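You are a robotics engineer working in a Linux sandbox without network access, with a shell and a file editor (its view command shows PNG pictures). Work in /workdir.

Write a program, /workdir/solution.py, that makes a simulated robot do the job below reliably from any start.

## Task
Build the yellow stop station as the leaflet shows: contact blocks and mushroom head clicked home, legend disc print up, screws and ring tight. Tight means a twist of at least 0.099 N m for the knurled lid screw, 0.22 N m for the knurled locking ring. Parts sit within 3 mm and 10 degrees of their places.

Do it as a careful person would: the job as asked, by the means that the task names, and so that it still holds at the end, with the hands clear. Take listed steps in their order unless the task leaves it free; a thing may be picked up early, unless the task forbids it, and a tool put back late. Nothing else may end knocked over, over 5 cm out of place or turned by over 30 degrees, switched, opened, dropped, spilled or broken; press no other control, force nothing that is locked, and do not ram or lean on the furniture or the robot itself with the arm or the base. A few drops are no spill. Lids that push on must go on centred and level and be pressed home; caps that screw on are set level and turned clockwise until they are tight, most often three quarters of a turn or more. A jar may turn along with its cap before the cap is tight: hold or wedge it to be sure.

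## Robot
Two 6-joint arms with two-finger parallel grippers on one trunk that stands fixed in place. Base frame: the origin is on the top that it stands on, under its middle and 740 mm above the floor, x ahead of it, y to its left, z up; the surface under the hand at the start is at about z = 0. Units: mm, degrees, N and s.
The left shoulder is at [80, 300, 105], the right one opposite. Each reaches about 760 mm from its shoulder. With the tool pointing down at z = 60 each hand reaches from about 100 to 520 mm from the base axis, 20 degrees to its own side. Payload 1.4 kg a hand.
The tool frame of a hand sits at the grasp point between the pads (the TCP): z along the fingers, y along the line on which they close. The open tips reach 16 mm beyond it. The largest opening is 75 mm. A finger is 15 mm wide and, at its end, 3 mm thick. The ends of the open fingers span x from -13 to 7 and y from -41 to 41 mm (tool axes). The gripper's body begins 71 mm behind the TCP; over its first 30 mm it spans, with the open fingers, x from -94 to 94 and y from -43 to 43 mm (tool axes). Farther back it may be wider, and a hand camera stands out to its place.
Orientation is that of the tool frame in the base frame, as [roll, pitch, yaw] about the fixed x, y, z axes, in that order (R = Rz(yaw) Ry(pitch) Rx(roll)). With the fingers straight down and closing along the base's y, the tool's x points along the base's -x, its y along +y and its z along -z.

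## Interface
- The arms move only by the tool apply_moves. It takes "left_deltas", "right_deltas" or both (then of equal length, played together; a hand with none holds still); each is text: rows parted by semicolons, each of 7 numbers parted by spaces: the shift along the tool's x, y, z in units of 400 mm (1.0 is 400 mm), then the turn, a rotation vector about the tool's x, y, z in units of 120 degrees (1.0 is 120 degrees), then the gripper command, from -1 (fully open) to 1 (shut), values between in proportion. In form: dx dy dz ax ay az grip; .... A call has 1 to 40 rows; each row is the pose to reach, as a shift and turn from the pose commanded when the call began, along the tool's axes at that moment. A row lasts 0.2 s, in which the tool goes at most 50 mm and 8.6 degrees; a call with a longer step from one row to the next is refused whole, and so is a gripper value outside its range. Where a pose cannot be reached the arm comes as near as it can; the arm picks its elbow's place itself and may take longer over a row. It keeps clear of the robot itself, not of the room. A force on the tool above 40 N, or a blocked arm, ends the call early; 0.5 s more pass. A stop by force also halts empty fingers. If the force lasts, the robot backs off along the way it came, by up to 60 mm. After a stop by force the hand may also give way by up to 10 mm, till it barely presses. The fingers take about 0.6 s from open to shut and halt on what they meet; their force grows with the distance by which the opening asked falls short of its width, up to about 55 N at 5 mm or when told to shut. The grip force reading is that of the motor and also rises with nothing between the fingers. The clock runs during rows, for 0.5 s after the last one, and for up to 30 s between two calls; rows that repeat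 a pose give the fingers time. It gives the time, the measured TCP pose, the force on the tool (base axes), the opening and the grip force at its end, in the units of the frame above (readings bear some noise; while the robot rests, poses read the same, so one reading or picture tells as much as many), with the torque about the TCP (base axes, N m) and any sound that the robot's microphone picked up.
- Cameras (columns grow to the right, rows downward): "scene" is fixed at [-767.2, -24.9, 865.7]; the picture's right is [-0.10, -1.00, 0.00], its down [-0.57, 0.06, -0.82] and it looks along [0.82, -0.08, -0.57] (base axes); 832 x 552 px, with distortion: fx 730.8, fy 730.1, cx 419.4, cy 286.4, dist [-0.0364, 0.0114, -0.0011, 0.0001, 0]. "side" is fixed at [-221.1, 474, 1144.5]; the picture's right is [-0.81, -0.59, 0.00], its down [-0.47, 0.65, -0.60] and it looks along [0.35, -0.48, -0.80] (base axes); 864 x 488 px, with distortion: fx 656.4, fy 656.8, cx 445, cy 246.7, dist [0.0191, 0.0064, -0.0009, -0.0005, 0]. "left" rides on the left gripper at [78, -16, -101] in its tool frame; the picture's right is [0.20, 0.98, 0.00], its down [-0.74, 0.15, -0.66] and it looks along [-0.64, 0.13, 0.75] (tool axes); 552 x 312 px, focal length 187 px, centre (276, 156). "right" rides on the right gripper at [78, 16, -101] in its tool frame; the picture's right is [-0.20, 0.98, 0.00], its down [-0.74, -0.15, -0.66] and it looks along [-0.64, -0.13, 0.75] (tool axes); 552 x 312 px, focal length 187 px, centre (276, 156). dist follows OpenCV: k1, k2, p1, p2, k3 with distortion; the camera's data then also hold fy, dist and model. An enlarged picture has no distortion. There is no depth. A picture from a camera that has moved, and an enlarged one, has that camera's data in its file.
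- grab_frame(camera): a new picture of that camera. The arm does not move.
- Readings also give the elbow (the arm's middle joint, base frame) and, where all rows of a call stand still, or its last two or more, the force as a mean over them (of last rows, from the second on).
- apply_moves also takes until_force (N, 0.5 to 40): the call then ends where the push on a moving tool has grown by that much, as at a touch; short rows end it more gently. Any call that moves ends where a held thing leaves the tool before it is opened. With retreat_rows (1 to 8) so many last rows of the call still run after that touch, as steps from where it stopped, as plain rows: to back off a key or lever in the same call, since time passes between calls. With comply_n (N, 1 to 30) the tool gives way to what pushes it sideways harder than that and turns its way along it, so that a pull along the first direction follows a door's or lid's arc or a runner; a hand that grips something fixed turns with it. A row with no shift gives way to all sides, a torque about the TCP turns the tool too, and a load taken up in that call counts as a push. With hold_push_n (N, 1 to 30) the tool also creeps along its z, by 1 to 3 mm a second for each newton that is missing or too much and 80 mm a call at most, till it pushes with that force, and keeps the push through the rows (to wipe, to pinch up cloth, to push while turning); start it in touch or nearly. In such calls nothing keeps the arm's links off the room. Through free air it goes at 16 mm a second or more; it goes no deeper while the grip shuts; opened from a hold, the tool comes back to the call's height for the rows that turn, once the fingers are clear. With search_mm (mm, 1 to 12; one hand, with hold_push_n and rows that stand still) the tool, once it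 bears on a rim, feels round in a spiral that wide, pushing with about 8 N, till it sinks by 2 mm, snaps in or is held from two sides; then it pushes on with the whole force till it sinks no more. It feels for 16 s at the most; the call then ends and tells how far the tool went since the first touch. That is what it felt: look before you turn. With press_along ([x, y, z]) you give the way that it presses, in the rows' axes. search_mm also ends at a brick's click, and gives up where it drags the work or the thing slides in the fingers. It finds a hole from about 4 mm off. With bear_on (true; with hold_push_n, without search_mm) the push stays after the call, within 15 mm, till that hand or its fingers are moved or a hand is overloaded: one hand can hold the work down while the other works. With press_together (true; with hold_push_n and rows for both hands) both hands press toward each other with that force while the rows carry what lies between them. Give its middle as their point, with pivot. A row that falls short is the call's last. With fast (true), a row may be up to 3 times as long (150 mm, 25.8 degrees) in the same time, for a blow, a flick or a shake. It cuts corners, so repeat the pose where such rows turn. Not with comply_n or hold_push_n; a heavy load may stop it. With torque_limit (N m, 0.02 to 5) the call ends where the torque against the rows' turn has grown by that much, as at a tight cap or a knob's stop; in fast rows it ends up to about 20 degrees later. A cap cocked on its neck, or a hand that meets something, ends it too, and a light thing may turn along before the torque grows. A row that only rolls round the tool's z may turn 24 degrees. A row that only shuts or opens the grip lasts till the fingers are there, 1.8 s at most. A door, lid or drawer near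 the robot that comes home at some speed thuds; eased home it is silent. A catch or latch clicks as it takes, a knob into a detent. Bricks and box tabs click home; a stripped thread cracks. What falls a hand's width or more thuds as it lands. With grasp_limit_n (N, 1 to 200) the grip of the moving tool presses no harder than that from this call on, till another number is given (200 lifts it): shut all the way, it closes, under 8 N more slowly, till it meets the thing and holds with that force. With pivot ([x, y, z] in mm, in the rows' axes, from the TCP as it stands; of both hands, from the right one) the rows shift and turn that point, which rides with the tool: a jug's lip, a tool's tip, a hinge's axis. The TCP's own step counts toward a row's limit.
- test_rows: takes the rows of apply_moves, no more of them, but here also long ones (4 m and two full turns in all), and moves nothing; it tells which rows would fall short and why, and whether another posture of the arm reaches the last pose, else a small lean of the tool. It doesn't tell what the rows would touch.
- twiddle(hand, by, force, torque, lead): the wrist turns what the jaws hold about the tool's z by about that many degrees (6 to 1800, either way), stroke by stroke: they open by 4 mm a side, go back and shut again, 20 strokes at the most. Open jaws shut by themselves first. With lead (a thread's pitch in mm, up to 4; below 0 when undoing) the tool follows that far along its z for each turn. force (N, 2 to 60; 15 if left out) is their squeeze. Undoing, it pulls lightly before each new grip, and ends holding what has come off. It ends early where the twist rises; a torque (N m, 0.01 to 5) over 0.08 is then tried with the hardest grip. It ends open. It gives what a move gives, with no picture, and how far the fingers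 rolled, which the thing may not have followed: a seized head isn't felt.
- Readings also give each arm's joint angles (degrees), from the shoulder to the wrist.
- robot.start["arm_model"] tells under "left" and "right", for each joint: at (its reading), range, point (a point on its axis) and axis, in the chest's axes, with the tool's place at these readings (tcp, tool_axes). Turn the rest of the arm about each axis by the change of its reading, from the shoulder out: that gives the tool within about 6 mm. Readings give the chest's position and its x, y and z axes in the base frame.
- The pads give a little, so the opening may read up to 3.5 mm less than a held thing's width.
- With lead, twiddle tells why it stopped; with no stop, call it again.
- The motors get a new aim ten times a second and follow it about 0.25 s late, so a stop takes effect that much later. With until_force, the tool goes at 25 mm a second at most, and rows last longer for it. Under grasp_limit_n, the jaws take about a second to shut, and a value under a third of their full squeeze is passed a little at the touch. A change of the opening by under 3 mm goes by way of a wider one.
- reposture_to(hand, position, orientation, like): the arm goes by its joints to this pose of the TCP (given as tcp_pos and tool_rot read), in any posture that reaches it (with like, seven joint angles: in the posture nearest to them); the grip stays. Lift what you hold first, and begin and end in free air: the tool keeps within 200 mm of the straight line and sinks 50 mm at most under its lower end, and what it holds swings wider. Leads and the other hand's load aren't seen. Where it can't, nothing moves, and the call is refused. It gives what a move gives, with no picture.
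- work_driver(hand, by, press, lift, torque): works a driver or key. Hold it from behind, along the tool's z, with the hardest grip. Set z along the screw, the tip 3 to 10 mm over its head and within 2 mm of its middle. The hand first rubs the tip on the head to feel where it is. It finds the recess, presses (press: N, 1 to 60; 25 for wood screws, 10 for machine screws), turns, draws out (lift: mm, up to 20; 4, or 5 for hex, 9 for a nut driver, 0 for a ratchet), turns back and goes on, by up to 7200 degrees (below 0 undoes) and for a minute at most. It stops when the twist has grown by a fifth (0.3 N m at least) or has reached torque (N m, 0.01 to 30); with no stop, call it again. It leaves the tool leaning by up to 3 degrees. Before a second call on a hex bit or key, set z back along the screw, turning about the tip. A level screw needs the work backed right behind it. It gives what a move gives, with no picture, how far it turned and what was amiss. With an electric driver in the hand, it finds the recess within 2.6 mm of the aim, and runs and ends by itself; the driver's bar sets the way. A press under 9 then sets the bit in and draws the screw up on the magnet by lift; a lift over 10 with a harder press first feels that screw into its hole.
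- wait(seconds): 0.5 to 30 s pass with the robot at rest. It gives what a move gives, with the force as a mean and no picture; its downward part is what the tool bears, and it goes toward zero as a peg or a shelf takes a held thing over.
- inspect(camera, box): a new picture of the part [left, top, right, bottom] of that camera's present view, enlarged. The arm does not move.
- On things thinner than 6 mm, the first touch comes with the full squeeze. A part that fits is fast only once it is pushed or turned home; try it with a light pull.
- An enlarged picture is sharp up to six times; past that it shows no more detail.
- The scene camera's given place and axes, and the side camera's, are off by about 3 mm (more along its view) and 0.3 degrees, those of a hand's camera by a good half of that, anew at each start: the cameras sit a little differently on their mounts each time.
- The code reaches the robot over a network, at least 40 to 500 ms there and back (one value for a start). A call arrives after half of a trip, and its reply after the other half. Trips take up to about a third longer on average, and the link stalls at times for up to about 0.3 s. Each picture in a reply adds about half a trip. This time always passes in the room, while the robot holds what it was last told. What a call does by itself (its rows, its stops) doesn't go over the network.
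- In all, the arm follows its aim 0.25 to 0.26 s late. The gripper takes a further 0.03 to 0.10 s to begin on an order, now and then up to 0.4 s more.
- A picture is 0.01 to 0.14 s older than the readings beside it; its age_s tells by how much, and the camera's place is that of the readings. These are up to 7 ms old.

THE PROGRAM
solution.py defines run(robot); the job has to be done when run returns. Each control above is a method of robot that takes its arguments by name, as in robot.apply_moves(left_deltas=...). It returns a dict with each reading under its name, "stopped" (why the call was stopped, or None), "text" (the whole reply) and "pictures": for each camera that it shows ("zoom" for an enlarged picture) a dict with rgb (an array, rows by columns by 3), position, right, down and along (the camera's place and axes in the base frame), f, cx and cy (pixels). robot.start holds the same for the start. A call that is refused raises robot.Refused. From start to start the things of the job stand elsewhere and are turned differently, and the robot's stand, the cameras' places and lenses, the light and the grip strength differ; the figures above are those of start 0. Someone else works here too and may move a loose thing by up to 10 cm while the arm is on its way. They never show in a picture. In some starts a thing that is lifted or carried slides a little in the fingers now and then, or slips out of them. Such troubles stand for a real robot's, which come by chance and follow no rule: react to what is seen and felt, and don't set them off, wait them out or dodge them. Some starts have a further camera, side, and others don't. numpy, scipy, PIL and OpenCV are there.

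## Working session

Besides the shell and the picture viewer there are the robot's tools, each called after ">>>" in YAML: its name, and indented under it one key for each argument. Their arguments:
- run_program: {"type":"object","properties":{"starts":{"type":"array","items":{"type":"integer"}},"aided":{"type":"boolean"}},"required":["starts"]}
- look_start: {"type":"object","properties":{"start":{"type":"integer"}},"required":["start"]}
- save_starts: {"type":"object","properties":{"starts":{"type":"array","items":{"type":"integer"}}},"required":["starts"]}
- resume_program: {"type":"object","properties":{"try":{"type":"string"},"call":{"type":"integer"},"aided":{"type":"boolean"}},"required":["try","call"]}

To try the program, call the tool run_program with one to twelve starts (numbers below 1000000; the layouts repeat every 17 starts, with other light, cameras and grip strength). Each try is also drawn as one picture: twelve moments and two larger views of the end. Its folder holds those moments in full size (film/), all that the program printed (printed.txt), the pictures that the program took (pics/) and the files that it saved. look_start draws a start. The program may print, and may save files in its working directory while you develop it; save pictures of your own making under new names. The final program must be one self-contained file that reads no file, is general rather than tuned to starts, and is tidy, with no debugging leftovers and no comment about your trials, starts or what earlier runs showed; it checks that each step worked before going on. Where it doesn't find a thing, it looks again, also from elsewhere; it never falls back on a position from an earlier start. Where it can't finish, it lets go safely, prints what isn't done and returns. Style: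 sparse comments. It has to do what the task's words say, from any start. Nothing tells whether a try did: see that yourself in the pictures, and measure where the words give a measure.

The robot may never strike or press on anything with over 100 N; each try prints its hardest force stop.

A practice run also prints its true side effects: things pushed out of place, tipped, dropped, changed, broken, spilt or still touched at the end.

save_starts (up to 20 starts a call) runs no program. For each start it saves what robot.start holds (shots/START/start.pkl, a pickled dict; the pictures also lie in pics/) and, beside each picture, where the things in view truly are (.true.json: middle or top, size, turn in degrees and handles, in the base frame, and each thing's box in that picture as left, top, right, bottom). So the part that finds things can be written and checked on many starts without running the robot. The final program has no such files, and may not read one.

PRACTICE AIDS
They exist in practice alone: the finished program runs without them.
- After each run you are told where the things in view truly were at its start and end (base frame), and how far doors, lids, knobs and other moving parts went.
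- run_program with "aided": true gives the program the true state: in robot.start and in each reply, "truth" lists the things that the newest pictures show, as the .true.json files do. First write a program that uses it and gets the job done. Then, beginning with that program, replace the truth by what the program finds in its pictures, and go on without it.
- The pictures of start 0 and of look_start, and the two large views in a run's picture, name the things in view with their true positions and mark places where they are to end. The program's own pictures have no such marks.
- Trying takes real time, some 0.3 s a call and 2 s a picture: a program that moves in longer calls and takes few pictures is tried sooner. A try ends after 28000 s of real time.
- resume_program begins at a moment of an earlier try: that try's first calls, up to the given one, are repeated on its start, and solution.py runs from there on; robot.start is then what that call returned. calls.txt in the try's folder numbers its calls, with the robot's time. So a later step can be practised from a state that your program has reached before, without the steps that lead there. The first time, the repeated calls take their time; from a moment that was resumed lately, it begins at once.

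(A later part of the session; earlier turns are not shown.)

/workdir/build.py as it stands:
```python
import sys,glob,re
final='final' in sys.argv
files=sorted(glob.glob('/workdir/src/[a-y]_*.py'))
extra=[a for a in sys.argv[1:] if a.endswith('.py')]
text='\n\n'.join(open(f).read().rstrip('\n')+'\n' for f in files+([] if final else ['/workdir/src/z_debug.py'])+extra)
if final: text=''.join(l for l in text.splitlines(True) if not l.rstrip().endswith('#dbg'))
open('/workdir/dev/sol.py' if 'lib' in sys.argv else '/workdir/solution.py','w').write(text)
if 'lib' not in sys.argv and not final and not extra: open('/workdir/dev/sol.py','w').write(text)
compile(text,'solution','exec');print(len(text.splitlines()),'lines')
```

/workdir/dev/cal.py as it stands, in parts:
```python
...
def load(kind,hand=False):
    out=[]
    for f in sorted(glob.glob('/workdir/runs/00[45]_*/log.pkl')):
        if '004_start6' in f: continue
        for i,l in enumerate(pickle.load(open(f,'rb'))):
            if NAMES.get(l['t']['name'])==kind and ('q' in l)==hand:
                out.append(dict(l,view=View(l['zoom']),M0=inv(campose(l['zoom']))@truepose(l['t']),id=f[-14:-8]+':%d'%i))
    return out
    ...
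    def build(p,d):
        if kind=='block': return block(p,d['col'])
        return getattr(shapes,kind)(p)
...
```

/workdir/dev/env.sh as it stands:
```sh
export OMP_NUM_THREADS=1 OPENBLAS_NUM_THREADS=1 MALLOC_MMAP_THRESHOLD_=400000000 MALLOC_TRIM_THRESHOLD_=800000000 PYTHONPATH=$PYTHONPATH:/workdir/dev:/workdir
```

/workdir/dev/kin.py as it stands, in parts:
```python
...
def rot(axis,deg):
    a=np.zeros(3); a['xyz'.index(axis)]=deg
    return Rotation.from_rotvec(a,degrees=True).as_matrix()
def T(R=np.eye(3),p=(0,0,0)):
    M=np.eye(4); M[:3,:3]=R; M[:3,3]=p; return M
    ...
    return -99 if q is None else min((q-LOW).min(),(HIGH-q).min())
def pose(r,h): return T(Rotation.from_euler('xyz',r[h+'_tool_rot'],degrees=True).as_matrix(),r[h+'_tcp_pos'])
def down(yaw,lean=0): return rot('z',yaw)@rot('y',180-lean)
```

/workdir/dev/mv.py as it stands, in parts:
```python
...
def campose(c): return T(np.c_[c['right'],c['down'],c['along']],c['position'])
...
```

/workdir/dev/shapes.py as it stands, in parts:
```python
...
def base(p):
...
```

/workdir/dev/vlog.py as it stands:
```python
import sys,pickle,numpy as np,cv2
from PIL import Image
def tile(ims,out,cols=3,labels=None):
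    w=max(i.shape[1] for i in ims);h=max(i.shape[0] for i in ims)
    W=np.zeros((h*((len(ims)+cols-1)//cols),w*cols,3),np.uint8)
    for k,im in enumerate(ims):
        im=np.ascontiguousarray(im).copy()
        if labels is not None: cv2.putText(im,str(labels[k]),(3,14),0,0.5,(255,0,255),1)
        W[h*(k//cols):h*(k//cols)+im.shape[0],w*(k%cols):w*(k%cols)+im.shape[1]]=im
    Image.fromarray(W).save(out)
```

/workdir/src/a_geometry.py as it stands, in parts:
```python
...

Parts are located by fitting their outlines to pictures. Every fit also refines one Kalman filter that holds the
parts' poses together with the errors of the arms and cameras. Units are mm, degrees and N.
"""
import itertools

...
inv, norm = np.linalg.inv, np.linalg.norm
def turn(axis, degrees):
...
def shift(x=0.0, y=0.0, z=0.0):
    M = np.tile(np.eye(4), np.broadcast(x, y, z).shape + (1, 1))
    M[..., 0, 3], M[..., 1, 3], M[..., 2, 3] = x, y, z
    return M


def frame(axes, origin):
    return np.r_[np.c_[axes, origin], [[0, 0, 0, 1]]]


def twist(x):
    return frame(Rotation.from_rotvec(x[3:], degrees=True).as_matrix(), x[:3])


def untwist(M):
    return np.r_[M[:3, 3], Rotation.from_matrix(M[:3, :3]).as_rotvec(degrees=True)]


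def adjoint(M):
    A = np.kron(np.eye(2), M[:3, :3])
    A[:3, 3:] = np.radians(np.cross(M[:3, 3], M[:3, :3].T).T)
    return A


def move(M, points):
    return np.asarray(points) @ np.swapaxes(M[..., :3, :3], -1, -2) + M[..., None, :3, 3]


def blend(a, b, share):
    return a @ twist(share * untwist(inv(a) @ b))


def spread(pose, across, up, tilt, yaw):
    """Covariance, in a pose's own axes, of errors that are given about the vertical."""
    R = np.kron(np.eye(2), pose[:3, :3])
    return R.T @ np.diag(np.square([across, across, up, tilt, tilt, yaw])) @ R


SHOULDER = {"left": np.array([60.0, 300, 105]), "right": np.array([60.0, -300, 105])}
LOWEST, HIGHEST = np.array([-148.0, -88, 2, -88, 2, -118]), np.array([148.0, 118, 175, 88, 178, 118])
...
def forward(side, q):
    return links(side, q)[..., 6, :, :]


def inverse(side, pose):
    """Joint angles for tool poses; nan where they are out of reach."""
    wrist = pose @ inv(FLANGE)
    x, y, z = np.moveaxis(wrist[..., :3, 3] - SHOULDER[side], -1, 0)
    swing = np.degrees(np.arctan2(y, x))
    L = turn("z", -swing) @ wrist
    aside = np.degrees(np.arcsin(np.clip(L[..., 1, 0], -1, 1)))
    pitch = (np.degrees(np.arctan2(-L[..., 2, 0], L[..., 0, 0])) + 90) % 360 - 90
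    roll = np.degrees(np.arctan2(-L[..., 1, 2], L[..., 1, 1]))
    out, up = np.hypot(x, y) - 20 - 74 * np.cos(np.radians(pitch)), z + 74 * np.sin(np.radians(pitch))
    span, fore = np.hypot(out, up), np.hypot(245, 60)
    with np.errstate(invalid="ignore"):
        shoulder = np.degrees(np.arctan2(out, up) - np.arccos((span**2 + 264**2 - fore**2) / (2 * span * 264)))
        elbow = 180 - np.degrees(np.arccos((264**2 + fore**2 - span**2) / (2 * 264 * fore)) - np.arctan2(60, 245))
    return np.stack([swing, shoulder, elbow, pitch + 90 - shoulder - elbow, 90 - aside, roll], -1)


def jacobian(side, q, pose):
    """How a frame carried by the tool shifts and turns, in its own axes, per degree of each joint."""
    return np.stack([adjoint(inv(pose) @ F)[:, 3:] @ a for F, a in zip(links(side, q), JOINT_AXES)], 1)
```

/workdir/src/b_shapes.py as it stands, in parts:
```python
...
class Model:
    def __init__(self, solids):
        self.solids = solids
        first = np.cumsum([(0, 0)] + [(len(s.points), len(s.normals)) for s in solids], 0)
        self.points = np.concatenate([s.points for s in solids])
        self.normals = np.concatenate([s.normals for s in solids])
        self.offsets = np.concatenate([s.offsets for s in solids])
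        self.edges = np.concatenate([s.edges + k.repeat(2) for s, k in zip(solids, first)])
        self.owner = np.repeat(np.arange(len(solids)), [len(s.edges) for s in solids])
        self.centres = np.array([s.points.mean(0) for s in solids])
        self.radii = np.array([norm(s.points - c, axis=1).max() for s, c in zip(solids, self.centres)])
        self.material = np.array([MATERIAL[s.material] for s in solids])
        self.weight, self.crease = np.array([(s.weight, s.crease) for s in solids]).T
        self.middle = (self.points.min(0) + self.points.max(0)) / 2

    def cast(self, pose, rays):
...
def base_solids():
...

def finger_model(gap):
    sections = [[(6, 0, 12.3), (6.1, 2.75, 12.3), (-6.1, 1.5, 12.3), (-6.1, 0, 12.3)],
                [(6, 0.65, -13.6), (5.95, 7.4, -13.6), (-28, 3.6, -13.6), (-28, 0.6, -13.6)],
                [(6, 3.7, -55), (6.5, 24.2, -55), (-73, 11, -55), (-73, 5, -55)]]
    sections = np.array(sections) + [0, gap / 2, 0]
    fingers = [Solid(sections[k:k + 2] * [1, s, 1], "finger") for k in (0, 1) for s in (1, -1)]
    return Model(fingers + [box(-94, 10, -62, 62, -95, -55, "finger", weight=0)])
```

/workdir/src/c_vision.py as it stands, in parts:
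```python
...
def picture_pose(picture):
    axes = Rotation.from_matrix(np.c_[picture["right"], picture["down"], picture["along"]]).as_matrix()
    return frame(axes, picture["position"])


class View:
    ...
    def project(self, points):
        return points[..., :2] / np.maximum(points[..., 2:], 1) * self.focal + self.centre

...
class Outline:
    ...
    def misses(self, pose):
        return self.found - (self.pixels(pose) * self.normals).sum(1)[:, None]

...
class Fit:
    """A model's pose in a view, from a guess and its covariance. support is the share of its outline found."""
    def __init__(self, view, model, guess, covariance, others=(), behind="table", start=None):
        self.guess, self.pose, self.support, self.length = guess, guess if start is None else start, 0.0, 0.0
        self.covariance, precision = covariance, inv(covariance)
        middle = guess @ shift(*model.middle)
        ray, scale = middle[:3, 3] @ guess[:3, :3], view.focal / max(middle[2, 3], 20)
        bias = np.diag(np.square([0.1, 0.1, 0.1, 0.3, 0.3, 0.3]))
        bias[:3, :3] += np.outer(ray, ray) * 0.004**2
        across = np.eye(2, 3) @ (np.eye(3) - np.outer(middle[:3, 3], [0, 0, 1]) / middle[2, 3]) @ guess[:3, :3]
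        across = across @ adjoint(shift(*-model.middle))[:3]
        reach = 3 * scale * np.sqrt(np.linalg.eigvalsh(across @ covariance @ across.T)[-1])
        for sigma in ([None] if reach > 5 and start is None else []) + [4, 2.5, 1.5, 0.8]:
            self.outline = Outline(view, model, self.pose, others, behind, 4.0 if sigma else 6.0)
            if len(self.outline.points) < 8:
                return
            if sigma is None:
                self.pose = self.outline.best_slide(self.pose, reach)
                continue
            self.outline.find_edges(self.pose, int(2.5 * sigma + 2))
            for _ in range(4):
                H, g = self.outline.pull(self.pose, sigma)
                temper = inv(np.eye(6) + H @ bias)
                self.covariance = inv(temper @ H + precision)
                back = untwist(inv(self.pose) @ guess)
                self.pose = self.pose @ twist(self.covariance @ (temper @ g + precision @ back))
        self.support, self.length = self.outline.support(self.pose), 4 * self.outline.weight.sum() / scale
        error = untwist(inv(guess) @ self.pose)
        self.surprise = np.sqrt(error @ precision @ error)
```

View /tmp/a.png

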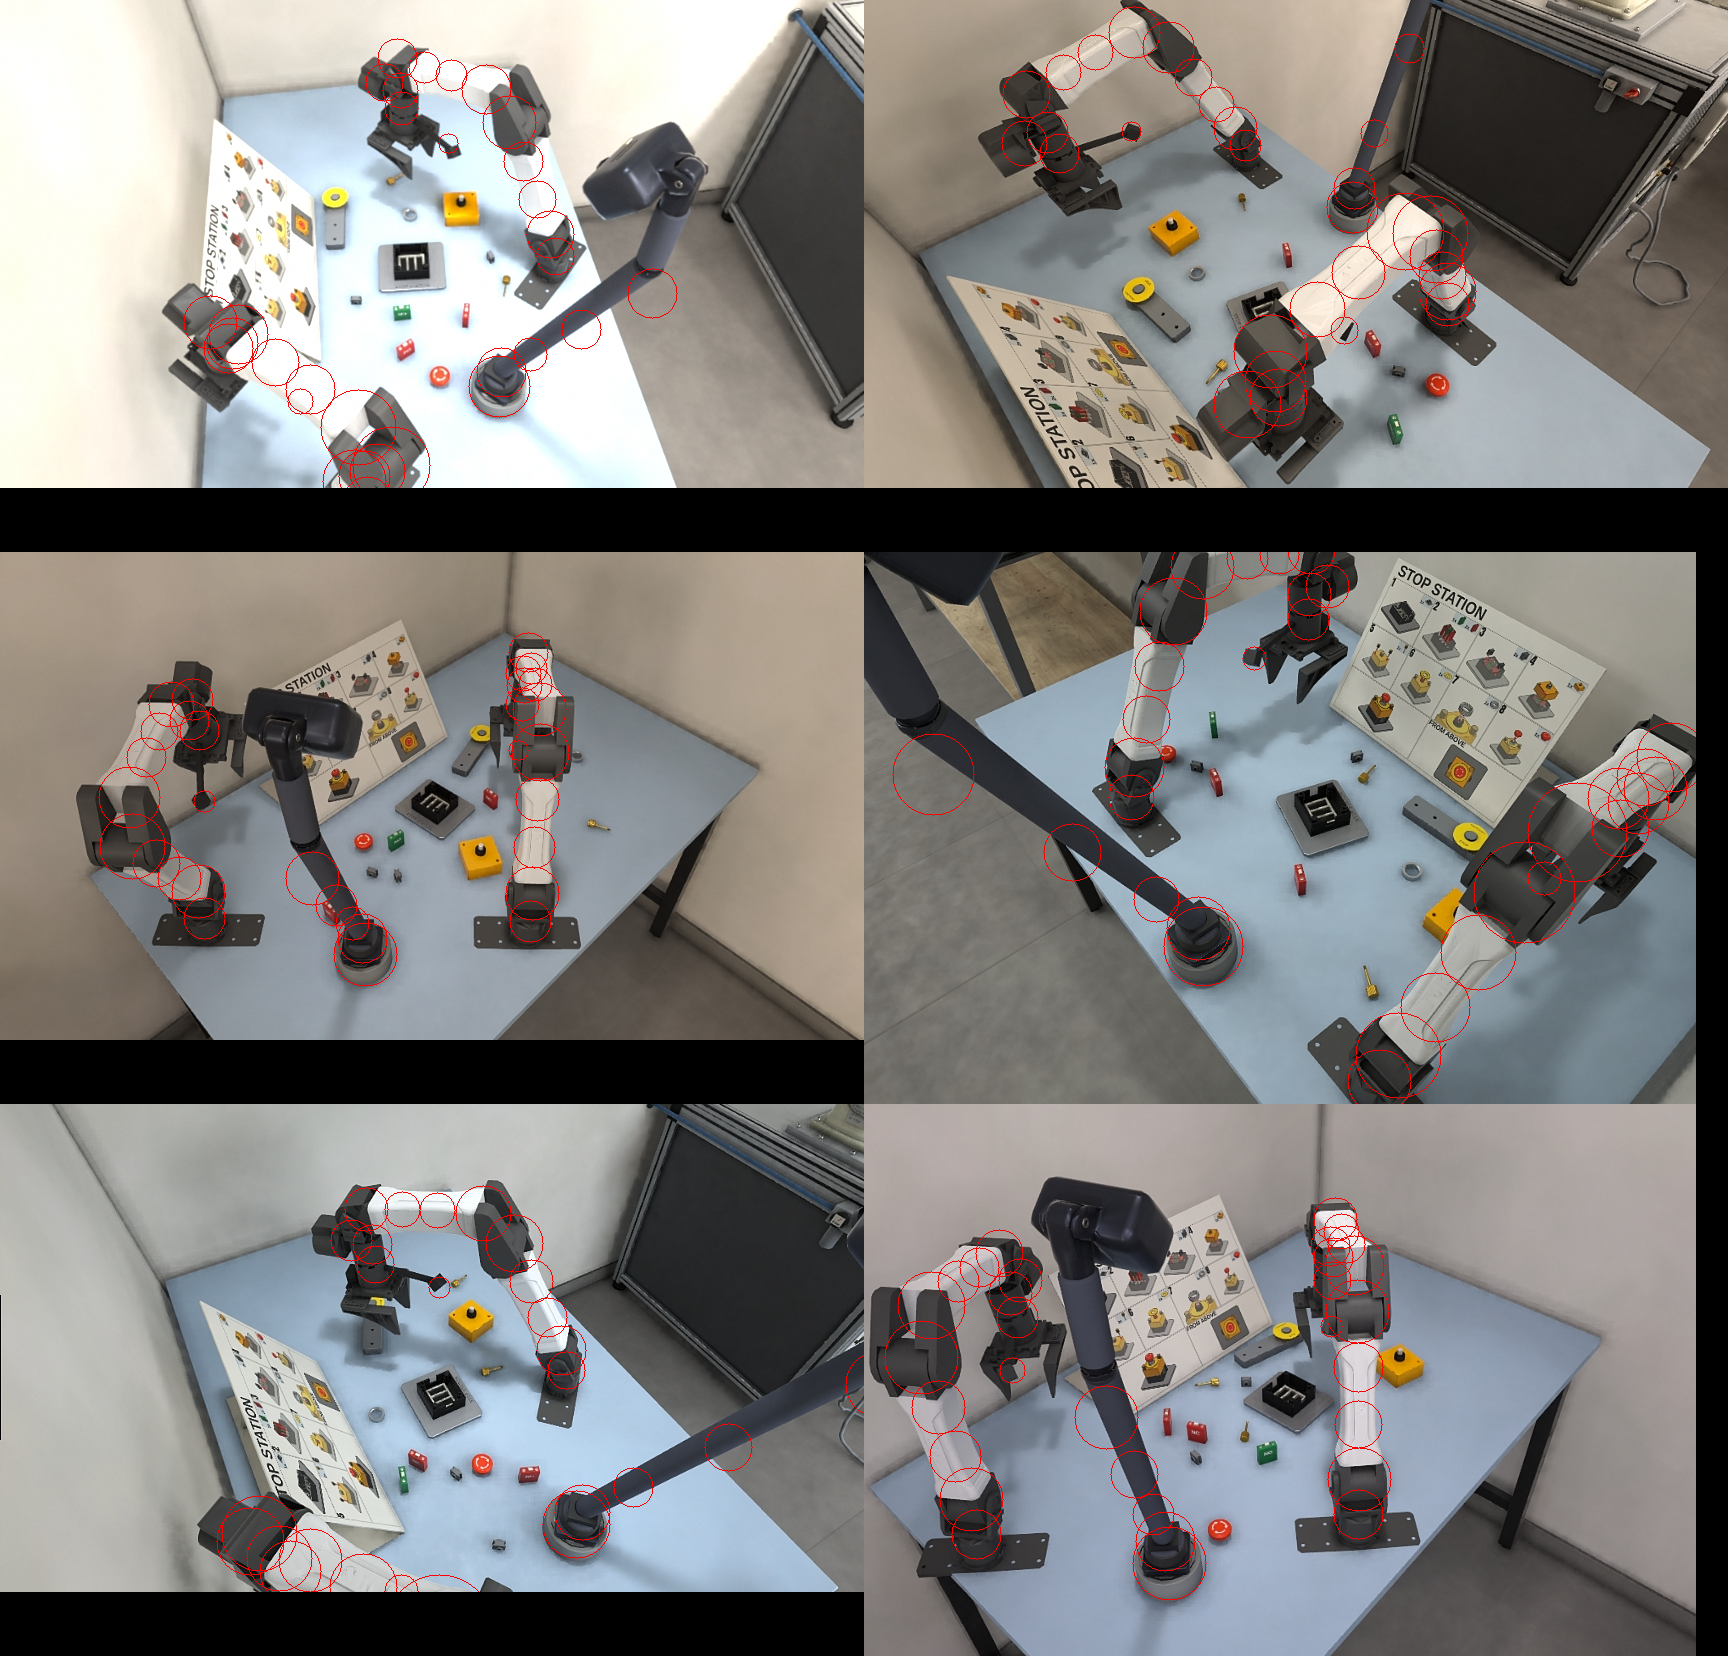

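```bash
cd /workdir; cat > src/d_world.py <<'EOF'
# ---------------------------------------------------------------------------------------------- the estimate


class Trouble(Exception):
    """A step did not go as planned and may be tried again."""


class Belief:
    """One Gaussian over all unknown offsets and twists."""

    def __init__(self):
        self.mean, self.covariance = np.zeros(0), np.zeros((0, 0))

    def add(self, sigmas):
        index = len(self.mean) + np.arange(len(sigmas))
        self.mean, self.covariance = np.pad(self.mean, (0, len(sigmas))), np.pad(self.covariance, (0, len(sigmas)))
        self.covariance[index, index] = np.square(sigmas)
        return index

    def fade(self, index, keep, covariance):
        self.mean[index] *= keep
        self.covariance[index] *= keep
        self.covariance[:, index] *= keep
        self.covariance[np.ix_(index, index)] += (1 - keep**2) * covariance

    def matrix(self, terms):
        J = np.zeros((6, len(self.mean)))
        for index, block in terms:
            J[:, index] += block
        return J

    def predict(self, terms):
        J = self.matrix(terms)
        return J @ self.covariance @ J.T + 1e-4 * np.eye(6)

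    def update(self, terms, fit):
        before = self.predict(terms)
        gain = self.covariance @ self.matrix(terms).T @ inv(before)
        self.mean += gain @ untwist(inv(fit.guess) @ fit.pose)
        self.covariance -= gain @ (before - fit.covariance) @ gain.T
        self.covariance = (self.covariance + self.covariance.T) / 2


class Thing:
    def __init__(self, belief, kind):
        self.belief, self.kind, self.model, self.boxes = belief, kind, kind.model, kind.boxes
        self.index, self.anchor, self.hand = belief.add(np.zeros(6)), None, None

    def put(self, pose, covariance, hand=None):
        self.anchor, self.hand = pose, hand
        self.belief.fade(self.index, 0, covariance)

    def loosen(self, covariance):
        self.belief.covariance[np.ix_(self.index, self.index)] += covariance

    @property
    def local(self):
        """The pose in the hand that holds it, else in the base frame."""
        self.anchor = self.anchor @ twist(self.belief.mean[self.index])
        self.belief.mean[self.index] = 0
        return self.anchor

    @property
    def pose(self):
        return self.hand.pose @ self.local if self.hand else self.local


class Camera:
    """A fixed camera. Its true pose is the given one times a small unknown twist."""

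    def __init__(self, world, name, sigmas=(3, 3, 8, 0.3, 0.3, 0.3)):
        self.world, self.belief, self.name = world, world.belief, name
        picture = world.robot.start["pictures"][name]
        self.given, self.whole, self.mount = picture_pose(picture), View(picture), self.belief.add(sigmas)

    @property
    def eye(self):
        return self.given @ twist(self.belief.mean[self.mount])

    def terms(self, pose, hand=None):
        """How the unknowns act on where a thing at this pose appears."""
        return [(self.mount, -adjoint(inv(pose) @ self.eye))]

    def shoot(self, low, high, most=6.0):
        """A picture enlarged on a box of pixels."""
        size = self.whole.size
        span = size * np.clip(((high - low) / size).max(), 1 / most, 1)
        corner = np.clip((low + high - span) / 2, 0, size - span)
        reply = self.world.robot.inspect(camera=self.name, box=[int(round(v)) for v in (*corner, *(corner + span))])
        self.given = picture_pose(reply["pictures"]["zoom"])
        return View(reply["pictures"]["zoom"])

    def shoot_at(self, points, border):
        X = move(inv(self.eye), points)
        pixels, border = self.whole.project(X), border * self.whole.focal / max(X[:, 2].mean(), 50) + 4
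        return self.shoot(np.maximum(pixels.min(0) - border, 0), np.minimum(pixels.max(0) + border, self.whole.size))

    def around(self, thing):
        return [(t.model, inv(self.eye) @ t.pose) for t in self.world.known() if t is not thing]

    def fit(self, view, thing, behind="table"):
        terms = self.terms(thing.pose, thing.hand) + [(thing.index, np.eye(6))]
        fit = Fit(view, thing.model, inv(self.eye) @ thing.pose, self.belief.predict(terms), self.around(thing), behind)
        fit.terms = terms
        return fit

    def measure(self, view, thing, least=0.55, behind="table"):
        """Fits the thing in the view and, if it is there, updates the belief."""
        fit = self.fit(view, thing, behind)
        good = fit.support > least and fit.surprise < 6
        debug_fit(self, view, thing, fit, good)  #dbg
        if good:
            self.belief.update(fit.terms, fit)
        return good

    def look(self, *things, border=8.0, **options):
        view = self.shoot_at(np.concatenate([move(t.pose, t.model.points[t.model.sharp]) for t in things]), border)
        return [self.measure(view, thing, **options) for thing in things]
EOF
cat > src/e_arm.py <<'EOF'
# ---------------------------------------------------------------------------------------------- the arms

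SLACK = np.array([0.33, 0.5, 0.62, 0.47, 0.48, 0.42])  # how far friction lets each joint lag its command
DRIFT = np.diag(np.square([0.5, 0.5, 0.5, 0.15, 0.15, 0.15]))  # what the arm's model leaves unexplained
PLAY = np.square([[0.12]])


def eased(length):
    """Shares of a way, one a row, that start and end gently and never step more than 1 / length."""
    rows = int(np.ceil(length + 1.5 * np.sqrt(min(length, 4)) + 0.2))
    speed = np.minimum(np.minimum(np.arange(1, rows + 1), np.arange(rows, 0, -1)), 3.0)
    return np.cumsum(speed) / speed.sum()


class Arm(Camera):
    """An arm with its hand camera. Poses are true ones; joint angles are those that the motors read."""

    def __init__(self, world, side):
        super().__init__(world, side, (1.7, 1.7, 5, 0.2, 0.2, 0.2))
        self.offsets, self.stand = self.belief.add([1.5, 1.2, 1.5, 2.5, 2.5, 3.5]), self.belief.add([10, 8, 7])
        self.sag, self.play, self.drift = self.belief.add([0.2]), self.belief.add([0.12]), self.belief.add(np.zeros(6))
        self.belief.fade(self.drift, 0, DRIFT)
        self.joints, self.grip = None, -1.0
        self.read(world.robot.start)
        self.command = forward(side, self.joints)
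        self.bracket = inv(self.command) @ self.given

    def read(self, reply):
        self.reply = reply
        axes = Rotation.from_euler("xyz", reply[self.name + "_tool_rot"], degrees=True).as_matrix()
        joints = inverse(self.name, frame(axes, reply[self.name + "_tcp_pos"]))
        if self.joints is not None:
            self.belief.fade(self.drift, np.exp(-abs(joints - self.joints).sum() / 60 - 0.02), DRIFT)
            self.belief.fade(self.play, 0.3, PLAY)
        self.joints, self.gap = joints, reply[self.name + "_finger_gap"]

    def errors(self, q):
        x = self.belief.mean
        return x[self.offsets] + x[self.play] * np.eye(6)[0] + x[self.sag] * self.lever(q)

    @staticmethod
    def lever(q):
        return np.sin(np.radians(q[..., 1:2])) * 2 * np.eye(6)[1]

    def pose_at(self, q):
        x = self.belief.mean
        return shift(*x[self.stand]) @ forward(self.name, q + self.errors(q)) @ twist(x[self.drift])

    def joints_for(self, pose):
        x = self.belief.mean
        q = inverse(self.name, shift(*-x[self.stand]) @ pose @ inv(twist(x[self.drift])))
        return q - self.errors(q)

    @property
    def pose(self):
        return self.pose_at(self.joints)

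    @property
    def eye(self):
        return self.pose @ self.bracket @ twist(self.belief.mean[self.mount])

    def terms(self, pose, hand=None):
        if hand is self:
            return super().terms(pose)
        J = -jacobian(self.name, self.joints + self.errors(self.joints),
                      shift(*-self.belief.mean[self.stand]) @ pose)
        return super().terms(pose) + [
            (self.offsets, J), (self.play, J[:, :1]), (self.sag, J @ self.lever(self.joints)[:, None]),
            (self.stand, -np.eye(6, 3) @ pose[:3, :3].T), (self.drift, -adjoint(inv(pose) @ self.pose))]

    def shoot(self, low, high, most=6.0):
        view = super().shoot(low, high, most)
        self.joints = inverse(self.name, self.given @ inv(self.bracket))
        return view

    def around(self, thing):
        return super().around(thing) + [(finger_model(self.gap), inv(self.eye) @ self.pose)]

    def find_fingers(self):
        """Measures how the camera sits on the hand."""
        model, terms = finger_model(self.gap), self.terms(self.pose, self)
        view = self.shoot_at(move(self.pose, [(6, s * self.gap / 2, z) for s in (1, -1) for z in (12, -25)]), 12)
        fit = Fit(view, model, inv(self.eye) @ self.pose, self.belief.predict(terms))
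        debug_fit(self, view, None, fit, fit.support > 0.7)  #dbg
        if fit.support > 0.7:
            self.belief.update(terms, fit)
        return fit.support > 0.7

    def send(self, path, **options):
        """Commands joint angles, one set a row. Tells whether all rows were played."""
        for k in range(0, len(path), 40):
            poses = forward(self.name, np.array(path[k:k + 40]))
            rows = [np.r_[untwist(inv(self.command) @ M) / np.repeat([400, 120], 3), self.grip] for M in poses]
            text = ";".join(" ".join(f"{v:.6f}" for v in row) for row in rows)
            self.read(self.world.robot.apply_moves(**{self.name + "_deltas": text}, **options))
            self.command = poses[-1]
            if self.reply["stopped"] or "out of reach" in self.reply["text"]:
                debug_stop(self)  #dbg
                self.command = forward(self.name, self.joints)
                return False
        return True

    @property
    def commanded(self):
        return inverse(self.name, self.command)

    def rows_along(self, path, speed=1.0):
        """Rows along densely spaced joint angles, each joint commanded ahead by its friction."""
        poses = forward(self.name, path)
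        steps = np.maximum(norm(np.diff(poses[:, :3, 3], axis=0), axis=1) / 38,
                           norm(np.diff(poses[:, :3, :3], axis=0), axis=(1, 2)) / 0.15)
        way = np.r_[0, np.cumsum(np.maximum(steps, abs(np.diff(path, axis=0)).max(1) / 9) / speed + 1e-9)]
        rows = np.stack([np.interp(eased(way[-1]) * way[-1], way, angles) for angles in path.T], 1)
        return rows + SLACK * np.tanh(np.diff(rows, axis=0, prepend=path[:1]) / 0.05)

    def line(self, start, end):
        path = self.joints_for(np.array([blend(start, end, share) for share in np.linspace(0, 1, 12)]))
        if np.isnan(path).any():
            raise Trouble("a pose is out of reach")
        return np.clip(path, LOWEST + 0.8, HIGHEST - 0.8)

    def glide(self, *poses, speed=0.4, **options):
        """Moves the tool along straight lines through the poses."""
        rows = [self.rows_along(self.line(a, b), speed) for a, b in zip((self.pose,) + poses, poses)]
        return self.send(np.concatenate(rows), **options)

    def settle(self, pose, rows=12):
        """Rocks the joints about a nearby pose, less and less, so that friction leaves them in its middle."""
        goal = np.clip(self.joints_for(pose), LOWEST + 1, HIGHEST - 1)
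        swing = np.linspace(1.7, 0.7, rows) * (-1)**np.arange(rows)
        if self.send(goal + np.r_[swing, 0][:, None] * SLACK * [1, 1, -1, 1, 1, 1]):
            self.command = forward(self.name, goal + 0.5 * (self.joints - goal))

    def open(self, gap):
        self.grip = float(np.clip(1 - gap / 37.5, -1, 1))
        self.send([self.commanded])
EOF
python3 - <<'EOF'
s=open('/workdir/src/b_shapes.py').read()
s=s.replace("""        self.middle = (self.points.min(0) + self.points.max(0)) / 2
""","""        self.sharp = np.repeat(self.weight > 0, [len(s.points) for s in solids])
        self.middle = (self.points[self.sharp].min(0) + self.points[self.sharp].max(0)) / 2
""")
s=s.replace("def finger_model(gap):","@functools.lru_cache(8)\ndef finger_model(gap):")
open('/workdir/src/b_shapes.py','w').write(s)
s=open('/workdir/src/a_geometry.py').read()
s=s.replace("import itertools","import functools\nimport itertools")
open('/workdir/src/a_geometry.py','w').write(s)
s=open('/workdir/src/c_vision.py').read()
s=s.replace("self.guess, self.pose, self.support, self.length = guess, guess if start is None else start, 0.0, 0.0","self.guess, self.pose = guess, guess if start is None else start\n        self.support = self.length = self.surprise = 0.0")
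open('/workdir/src/c_vision.py','w').write(s)
EOF
cat > src/z_debug.py <<'EOF'
import pickle, time, os
from PIL import Image
np.set_printoptions(precision=2, suppress=True, linewidth=220)
DBG = dict(n=0, log=None, save=True)
def log(*a):
    if DBG['log'] is None: DBG['log'] = open('log.txt', 'w', buffering=1)
    print(*a, file=DBG['log'])
def overlay(view, fit):
    im = (255 * (view.rgb / 255.)**0.7).astype(np.uint8); o = fit.outline
    if len(o.points):
        ok = (o.strength * np.exp(-0.5 * (o.misses(fit.pose) / 1.5)**4)).max(1) if hasattr(o, 'found') else np.zeros(len(o.points))
        for (x, y), s in zip(np.round(o.pixels(fit.pose)).astype(int), ok):
            if 0 <= y < im.shape[0] and 0 <= x < im.shape[1]: im[y, x] = (0, 255, 0) if s > 0.4 else (255, 0, 255)
    return im
def debug_fit(cam, view, thing, fit, good):
    DBG['n'] += 1; name = thing.kind.name if thing else 'fingers'
    log('  fit%03d' % DBG['n'], cam.name, name + ('(held)' if thing and thing.hand else ''), 'ok' if good else 'BAD', 's=%.2f z=%.1f len=%d' % (fit.support, fit.surprise, fit.length), untwist(inv(fit.guess) @ fit.pose))
    if DBG['save']:
        os.makedirs('fits', exist_ok=True); im = overlay(view, fit)
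        cv2.putText(im, '%d %s %.2f' % (DBG['n'], name, fit.support), (3, 14), 0, 0.5, (255, 0, 0), 1)
        Image.fromarray(im).save('fits/%03d.jpg' % DBG['n'], quality=92, subsampling=0)
def debug_stop(arm):
    log('  STOP', arm.name, arm.reply['clock'], arm.reply['stopped'], [l for l in arm.reply['text'].split('\n') if 'reach' in l], arm.reply[arm.name + '_contact_force'])
def sounds(r):
    return [l for l in r['text'].split('\n') if not l.startswith(('left', 'right', 'clock', 'chest'))]
EOF
cat > dev/x1.py <<'EOF'
class K:
    def __init__(s,name,solids): s.name=name;s.model=Model(solids);s.boxes=[]
class W:
    def __init__(s,robot): s.robot=robot;s.belief=Belief();s.things=[]
    def known(s): return s.things
def run(robot):
    w=W(robot);a=Arm(w,'right');t=[t for t in robot.start['truth'] if 'base' in t['name']][0]
    B=shift(*t['centre'][:2])@turn('z',t['yaw']);base=Thing(w.belief,K('base',base_solids()));base.put(B,spread(B,1,.2,.1,.5));w.things=[base]
    a.find_fingers();a.open(40);a.find_fingers();log('mount',w.belief.mean[a.mount])
    def go(M):
        q=a.joints_for(M);a.send(a.rows_along(np.linspace(a.joints,q,30)))
    c=B[:3,3];az=np.degrees(np.arctan2(c[1]+300,c[0]-60))
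    D=lambda p,yaw,lean:shift(*p)@turn('z',az+yaw)@turn('y',180-lean)
    go(a.pose@shift(z=-20)@turn('y',-15))
    for yaw,lean,z in ((0,20,140),(60,15,110),(-60,15,110),(0,35,100),(30,10,85)):
        M=D(c+[0,0,z],yaw,lean);go(M);a.look(base,border=25)
    log('off',w.belief.mean[a.offsets],w.belief.mean[a.stand],w.belief.mean[a.mount])
    for k in range(14):
        a.settle(M);e=untwist(inv(M)@a.pose);lag=(a.commanded-a.joints)[0];p0=w.belief.mean[a.play].copy()
        a.look(base);log('settle',e,untwist(inv(M)@a.pose),'lag %.2f play %.2f'%(lag,w.belief.mean[a.play][0]))
    # touch the plate with shut fingers
    a.open(0);P=move(B,[(55,0,8),(-55,0,8)]);p=P[np.argmin(norm(P-SHOULDER['right'],axis=1))];ya=(t['yaw']-az+90+90)%180-90
    data=[]
    for lean in (0,15):
        M=D(p+[0,0,60],ya,lean);go(M);a.look(base);M=D(p+[0,0,21],ya,lean);a.glide(M);a.settle(M);a.look(base)
        for dz in (2,4,6,8,10,13,16,20,25,32,40):
            a.send([a.joints_for(shift(z=-dz)@M)+SLACK*np.sign(a.joints_for(shift(z=-dz)@M)-a.joints_for(M))]*3)
            r=a.reply;F=np.array(r['right_mean force']);tq=np.array(r['right_ft_torque']);tool=forward('right',a.joints)
            J=jacobian('right',a.joints,shift(*tool[:3,3]));tau=(J[:3].T@F/1000/np.radians(1)+J[3:].T@tq)
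            log(lean,dz,(a.pose@shift())[:3,3]-p,'F',F,'lag',a.commanded-a.joints,'tau',tau)
            if dz in(13,40):
                a.look(base);log('   after look',a.pose[:3,3]-p)
        a.send([a.joints_for(M)]);a.glide(D(p+[0,0,60],ya,lean))
EOF
. dev/env.sh; python3 build.py dev/x1.py
```

```text
734 lines
```

>>> run_program:
  starts: [12]
  aided: true

```text
start 12: the program ran to its end; ended at 124 s after 83 calls; force stops 0; side effects: none; picture: runs/009_start12/film.png
truly, at the start (base frame, mm): stop station base middle [288.0, -193.0, 24.0], turned -47.0 degrees; cable grommet middle [217.0, -44.0, 10.0], turned -117.0 degrees; cable grommet middle [115.0, 60.0, 10.0], turned -80.0 degrees; stop station lid middle [279.0, -409.0, 30.0], turned 149.0 degrees; legend disc middle [507.0, -387.0, 31.0], turned -70.0 degrees; contact block middle [290.0, -45.0, 22.0], turned 75.0 degrees; contact block middle [303.0, -3.0, 22.0], turned 27.0 degrees; contact block middle [89.0, -73.0, 22.0], turned -69.0 degrees; knurled lid screw middle [204.0, -295.0, 8.0], turned 125.0 degrees; knurled lid screw middle [339.0, -539.0, 8.0], turned 152.0 degrees; knurled locking ring middle [401.0, -126.0, 5.0], turned 128.0 degrees; mushroom head middle [175.0, -73.0, 11.0], turned 60.0 degrees; screw holder middle [492.0, -345.0, 18.0], turned -70.0 degrees; stop station leaflet middle [490.0, 0.0, 133.0], turned -45.0 degrees
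truly, at the end (base frame, mm): stop station base middle [288.0, -193.0, 24.0], turned -47.0 degrees; cable grommet middle [217.0, -44.0, 10.0], turned -117.0 degrees; cable grommet middle [115.0, 60.0, 10.0], turned -80.0 degrees; stop station lid middle [279.0, -409.0, 30.0], turned 149.0 degrees; legend disc middle [507.0, -387.0, 31.0], turned -70.0 degrees; contact block middle [290.0, -45.0, 22.0], turned 75.0 degrees; contact block middle [303.0, -3.0, 22.0], turned 27.0 degrees; contact block middle [89.0, -73.0, 22.0], turned -69.0 degrees; knurled lid screw middle [204.0, -295.0, 8.0], turned 125.0 degrees; knurled lid screw middle [339.0, -539.0, 8.0], turned 152.0 degrees; knurled locking ring middle [401.0, -126.0, 5.0], turned 128.0 degrees; mushroom head middle [175.0, -73.0, 11.0], turned 60.0 degrees; stop station leaflet middle [490.0, 0.0, 133.0], turned -45.0 degrees; screw holder middle [492.0, -345.0, 18.0], turned -70.0 degrees
```

```bash
cd /workdir; cat runs/009_start12/log.txt
```

```text
  fit001 right fingers ok s=0.94 z=2.3 len=185 [ 4.42  3.6  -2.08 -0.15  0.09  0.  ]
  fit002 right fingers ok s=0.91 z=0.6 len=207 [ 0.12  0.03 -0.14 -0.06  0.05  0.02]
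mount [-2.36  2.07  5.05 -0.17 -0.12 -0.13]
  fit003 right base ok s=0.87 z=1.8 len=800 [-1.2  10.38  9.68  2.17 -0.89 -4.56]
  fit004 right base ok s=0.89 z=1.2 len=806 [-0.58 -1.12 -0.45 -0.04 -0.24  0.05]
  fit005 right base ok s=0.95 z=1.2 len=850 [ 0.11  0.88 -0.33  0.45 -0.12 -0.08]
  fit006 right base ok s=0.91 z=1.8 len=601 [-1.23 -0.52  1.52  0.22  0.26  0.09]
  fit007 right base ok s=0.91 z=1.0 len=838 [-0.68 -0.17 -0.28  0.05  0.04  0.06]
off [-0.71 -0.37  1.11  2.23 -1.93 -5.08] [12.08  1.02 -3.99] [-2.35  2.02  4.99 -0.19 -0.12 -0.15]
  fit008 right base ok s=0.91 z=1.6 len=847 [ 0.83 -0.08 -0.    0.08 -0.01 -0.15]
settle [ 0.28 -0.02  0.75 -0.04  0.09 -0.19] [-0.17  0.37  1.06 -0.06  0.09 -0.25] lag 0.01 play 0.10
  fit009 right base ok s=0.90 z=1.4 len=844 [ 0.73 -0.22 -0.   -0.   -0.01 -0.15]
settle [ 0.33 -0.25  0.73 -0.21  0.04  0.06] [-0.07 -0.02  0.89 -0.15  0.02 -0.01] lag 0.06 play 0.15
  fit010 right base ok s=0.91 z=0.9 len=843 [-0.4   0.15  0.07  0.03  0.    0.08]
settle [ 0.4   0.25 -0.03  0.16 -0.02 -0.17] [ 0.51 -0.56  0.02  0.18 -0.03 -0.02] lag -0.11 play -0.03
  fit011 right base ok s=0.91 z=0.4 len=840 [ 0.21 -0.08  0.02  0.01  0.   -0.05]
settle [ 0.28  0.36 -0.28 -0.09 -0.02  0.09] [ 0.16 -0.02 -0.24 -0.08  0.02  0.07] lag 0.03 play 0.03
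  fit012 right base ok s=0.91 z=0.6 len=839 [ 0.3  -0.11  0.02  0.01 -0.   -0.07]
settle [ 0.55 -0.18  0.29 -0.03  0.09 -0.03] [ 0.35 -0.48  0.28 -0.03  0.06 -0.01] lag 0.02 play 0.07
  fit013 right base ok s=0.90 z=0.9 len=812 [ 0.06 -0.16 -0.04 -0.05  0.01 -0.02]
settle [-0.72 -0.66 -0.13  0.11 -0.09  0.05] [-0.7  -1.07  0.13  0.13 -0.15  0.07] lag -0.01 play 0.04
  fit014 right base ok s=0.90 z=0.7 len=808 [ 0.26 -0.13 -0.02 -0.03  0.   -0.05]
settle [-0.25 -0.45 -0.28  0.03 -0.05  0.16] [-0.2  -0.75  0.01  0.08 -0.06  0.14] lag 0.03 play 0.06
  fit015 right base ok s=0.90 z=0.5 len=800 [-0.19  0.07  0.06 -0.02 -0.    0.04]
settle [-0.46  0.37 -0.12 -0.2   0.11  0.05] [-0.05 -0.27  0.01 -0.11  0.05  0.17] lag -0.04 play -0.02
  fit016 right base ok s=0.90 z=1.2 len=849 [ 0.56 -0.1   0.03  0.01 -0.01 -0.12]
settle [ 0.36 -0.06  0.25  0.01  0.01  0.07] [ 0.46 -0.28  0.31  0.04  0.   -0.07] lag 0.03 play 0.10
  fit017 right base ok s=0.92 z=0.5 len=843 [-0.19  0.09  0.01  0.02  0.    0.04]
settle [ 0.16 -0.31  0.34  0.09 -0.08 -0.07] [ 0.37 -1.12  0.33  0.15 -0.03 -0.02] lag -0.02 play -0.01
  fit018 right base ok s=0.92 z=0.7 len=845 [-0.33  0.1   0.01  0.02  0.01  0.07]
settle [ 0.88 -0.34 -0.19  0.25  0.06  0.26] [ 1.02 -1.06 -0.27  0.27  0.08  0.3 ] lag 0.02 play -0.06
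  fit019 right base ok s=0.92 z=0.6 len=840 [ 0.29 -0.09 -0.02  0.01 -0.   -0.06]
settle [-0.2   1.05  0.29 -0.12  0.04 -0.11] [ 0.15  0.02  0.31 -0.06  0.05  0.02] lag -0.08 play 0.04
  fit020 right base ok s=0.91 z=0.4 len=847 [ 0.2  -0.07  0.   -0.    0.01 -0.05]
settle [-0.11  0.01  0.26 -0.01  0.06 -0.04] [ 0.07 -0.4   0.21 -0.02  0.05 -0.04] lag -0.03 play 0.05
  fit021 right base ok s=0.91 z=0.3 len=847 [-0.1   0.05  0.02  0.    0.    0.02]
settle [ 0.12  0.    0.13 -0.11 -0.06 -0.05] [ 0.36 -0.51  0.1  -0.1  -0.02 -0.  ] lag 0.02 play -0.00
  fit022 right base ok s=0.91 z=1.6 len=810 [-0.97 -0.56  0.02 -0.06  0.03  0.05]
  fit023 right base ok s=0.94 z=1.4 len=771 [ 0.08 -0.43  0.76  0.03  0.01 -0.02]
0 2 [ 0.6   0.42 19.2 ] F [0.74 0.52 1.75] lag [-0.07  0.38  0.8  -0.51 -0.09  0.09] tau [ 0.   -0.4  -0.6  -0.11  0.01 -0.03]
0 4 [-0.01  0.02 17.32] F [ 0.53 -0.04  1.71] lag [-0.08  0.54  0.65 -0.53 -0.09  0.07] tau [-0.08 -0.38 -0.44 -0.01  0.03 -0.03]
0 6 [-0.41  0.11 14.96] F [ 0.46 -0.06  1.37] lag [-0.16  0.47  0.63 -0.53 -0.08  0.09] tau [-0.07 -0.27 -0.31  0.03  0.03 -0.03]
0 8 [-0.22  0.3  14.08] F [ 0.88 -0.41  3.58] lag [-0.17  0.51  0.85 -0.8  -0.08  0.09] tau [-0.21 -0.8  -0.82  0.05  0.09 -0.05]
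0 10 [-0.03  0.21 13.96] F [0.96 0.79 5.19] lag [-0.13  0.76  1.07 -1.16 -0.09  0.13] tau [ 0.03 -1.22 -1.42 -0.09 -0.03 -0.04]
0 13 [-0.05  0.11 13.77] F [1.37 0.72 8.05] lag [-0.1   1.04  1.46 -1.83 -0.09  0.05] tau [-0.08 -1.85 -2.06 -0.04  0.05 -0.02]
  fit024 right base ok s=0.93 z=1.9 len=742 [-1.06  0.06 -0.23  0.04  0.02  0.14]
   after look [ 0.52 -1.   14.  ]
0 16 [ 0.29 -0.13 13.81] F [ 1.3   0.68 10.23] lag [ 0.07  1.27  1.95 -2.6  -0.09  0.18] tau [-0.06 -2.37 -2.5   0.01  0.05 -0.05]
0 20 [ 0.1  -0.24 13.61] F [ 2.18  1.31 13.76] lag [ 0.    1.7   2.44 -3.52 -0.1   0.11] tau [-0.08 -3.24 -3.57 -0.13  0.06 -0.04]
0 25 [-0.14 -0.21 13.17] F [ 1.79  1.32 17.54] lag [-0.07  2.41  2.85 -4.43 -0.1   0.17] tau [-0.04 -3.82 -4.    0.28  0.02 -0.02]
0 32 [-0.27 -0.31 12.66] F [ 1.71  1.26 23.63] lag [-0.07  3.25  3.58 -5.92 -0.11  0.08] tau [-0.   -5.16 -5.18  0.5   0.06 -0.07]
0 40 [-1.89 -1.58 10.86] F [ 1.02  1.28 28.59] lag [-0.08  4.08  4.19 -7.75 -0.09  0.07] tau [ 0.09 -6.1  -5.86  0.9   0.02 -0.04]
  fit025 right base BAD s=0.77 z=11.2 len=732 [-1.28 -1.91 -2.3  -0.15  0.2  -0.03]
   after look [-1.59 -1.67 10.9 ]
  fit026 right base ok s=0.95 z=1.3 len=787 [ 0.58  0.09  0.52  0.08 -0.01 -0.12]
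  fit027 right base ok s=0.94 z=0.9 len=556 [ 0.04 -0.47  0.1   0.03  0.02 -0.09]
15 2 [-0.97 -0.09 18.46] F [0.63 0.45 1.96] lag [-0.18  0.56  0.44 -0.43 -0.05 -0.13] tau [ 0.03 -0.45 -0.74 -0.21 -0.04 -0.03]
15 4 [-1.35 -0.32 16.1 ] F [0.57 0.53 1.78] lag [-0.17  0.54  0.38 -0.45 -0.05 -0.15] tau [ 0.04 -0.43 -0.72 -0.23 -0.07 -0.01]
15 6 [-0.55 -0.02 15.29] F [0.38 0.71 4.41] lag [-0.1   0.55  0.65 -0.63 -0.04 -0.09] tau [ 0.09 -0.97 -1.35 -0.25 -0.04 -0.01]
15 8 [-0.65  0.07 15.2 ] F [-0.24 -0.03  5.96] lag [-0.13  0.74  0.97 -1.13 -0.05 -0.12] tau [ 0.07 -1.24 -1.44 -0.06 -0.02 -0.04]
15 10 [-0.56 -0.22 15.11] F [-0.3   0.38  8.36] lag [-0.05  0.95  1.27 -1.64 -0.02 -0.06] tau [ 0.13 -1.72 -2.09 -0.12 -0.08  0.01]
15 13 [-0.75  0.06 14.89] F [ 0.11  0.26 11.11] lag [-0.14  1.31  1.65 -2.28 -0.06 -0.14] tau [ 0.05 -2.3  -2.85 -0.22 -0.03 -0.01]
  fit028 right base ok s=0.94 z=1.8 len=514 [-0.74 -0.08 -0.35  0.02  0.04  0.06]
   after look [-0.27 -0.61 15.06]
15 16 [-0.99  0.26 15.02] F [-0.39 -0.74 14.19] lag [-0.19  1.62  2.17 -3.14 -0.09 -0.12] tau [-0.06 -2.85 -3.27 -0.    0.03 -0.03]
15 20 [-1.24  0.32 14.76] F [-0.97 -1.08 17.54] lag [-0.28  2.25  2.57 -3.97 -0.11 -0.16] tau [-0.03 -3.5  -3.91  0.08 -0.03 -0.01]
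15 25 [-1.26  0.05 14.39] F [-2.57 -2.19 22.58] lag [-0.25  3.12  3.   -4.97 -0.1  -0.11] tau [ 0.   -4.45 -4.62  0.38 -0.03 -0.01]
15 32 [-1.43 -1.19 11.94] F [-4.48 -2.64 28.  ] lag [-0.04  3.76  3.66 -6.46 -0.08 -0.09] tau [ 0.2  -5.44 -5.37  0.7  -0.07  0.  ]
15 40 [-3.15 -2.29 10.03] F [-6.34 -3.78 34.34] lag [-0.09  4.71  4.48 -8.64 -0.09 -0.15] tau [ 0.26 -6.52 -6.17  1.14 -0.07  0.02]
  fit029 right base BAD s=0.09 z=3.2 len=468 [-1.93  0.31 -0.17  0.    0.01  0.28]
   after look [-3.08 -2.73  9.61]
```

```bash
cd /workdir
cat > /tmp/t.py <<'EOF'
from mv import *
import cv2,json
from vlog import tile
ims=[]
for s,cam in ((0,'side'),(12,'side'),(9,'scene'),(1,'scene')):
  st=pickle.load(open(f'shots/{s}/start.pkl','rb'));c=st['pictures'][cam]
  t=[t for t in json.load(open(f'shots/{s}/pics/000_scene.true.json'))['things'] if 'leaflet' in t['name']][0];print(t)
  K=np.array([[c['f'],0,c['cx']],[0,c['fy'],c['cy']],[0,0,1]]);C=inv(campose(c));im=c['rgb'].copy();L=T(rot('z',t['yaw']),t['centre'][:2]+[0])
  def P(X): return cv2.projectPoints(np.array(X,float)@L[:3,:3].T+L[:3,3],cv2.Rodrigues(C[:3,:3])[0],C[:3,3],K,np.array(c['dist'],float))[0][:,0].astype(np.int32)
  cv2.polylines(im,[P([(-210,-96,0),(210,-96,0),(210,96,0),(-210,96,0)])],True,(255,0,0));cv2.polylines(im,[P([(-210,-96,0),(210,-96,0),(210,40,265),(-210,40,265)])],True,(0,0,255))
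  ims.append(im)
tile(ims,'/tmp/a.png',2)
EOF
. dev/env.sh; python3 /tmp/t.py
```

```text
{'name': 'stop station leaflet', 'centre': [525.0, 63.0, 133.0], 'size': [420.0, 193.0, 265.0], 'yaw': -45.0, 'tilt': 0, 'foot_top_z': [0.0, 265.0], 'box': [199, 119, 416, 341]}
{'name': 'stop station leaflet', 'centre': [490.0, 0.0, 133.0], 'size': [420.0, 193.0, 265.0], 'yaw': -45.0, 'tilt': 0, 'foot_top_z': [0.0, 265.0], 'box': [163, 100, 381, 333]}
{'name': 'stop station leaflet', 'centre': [610.0, 84.0, 133.0], 'size': [420.0, 193.0, 265.0], 'yaw': -89.0, 'tilt': 0, 'foot_top_z': [0.0, 265.0], 'box': [465, 6, 743, 277]}
{'name': 'stop station leaflet', 'centre': [546.0, 38.0, 133.0], 'size': [420.0, 193.0, 265.0], 'yaw': -45.0, 'tilt': 0, 'foot_top_z': [0.0, 265.0], 'box': [142, 92, 410, 409]}
```

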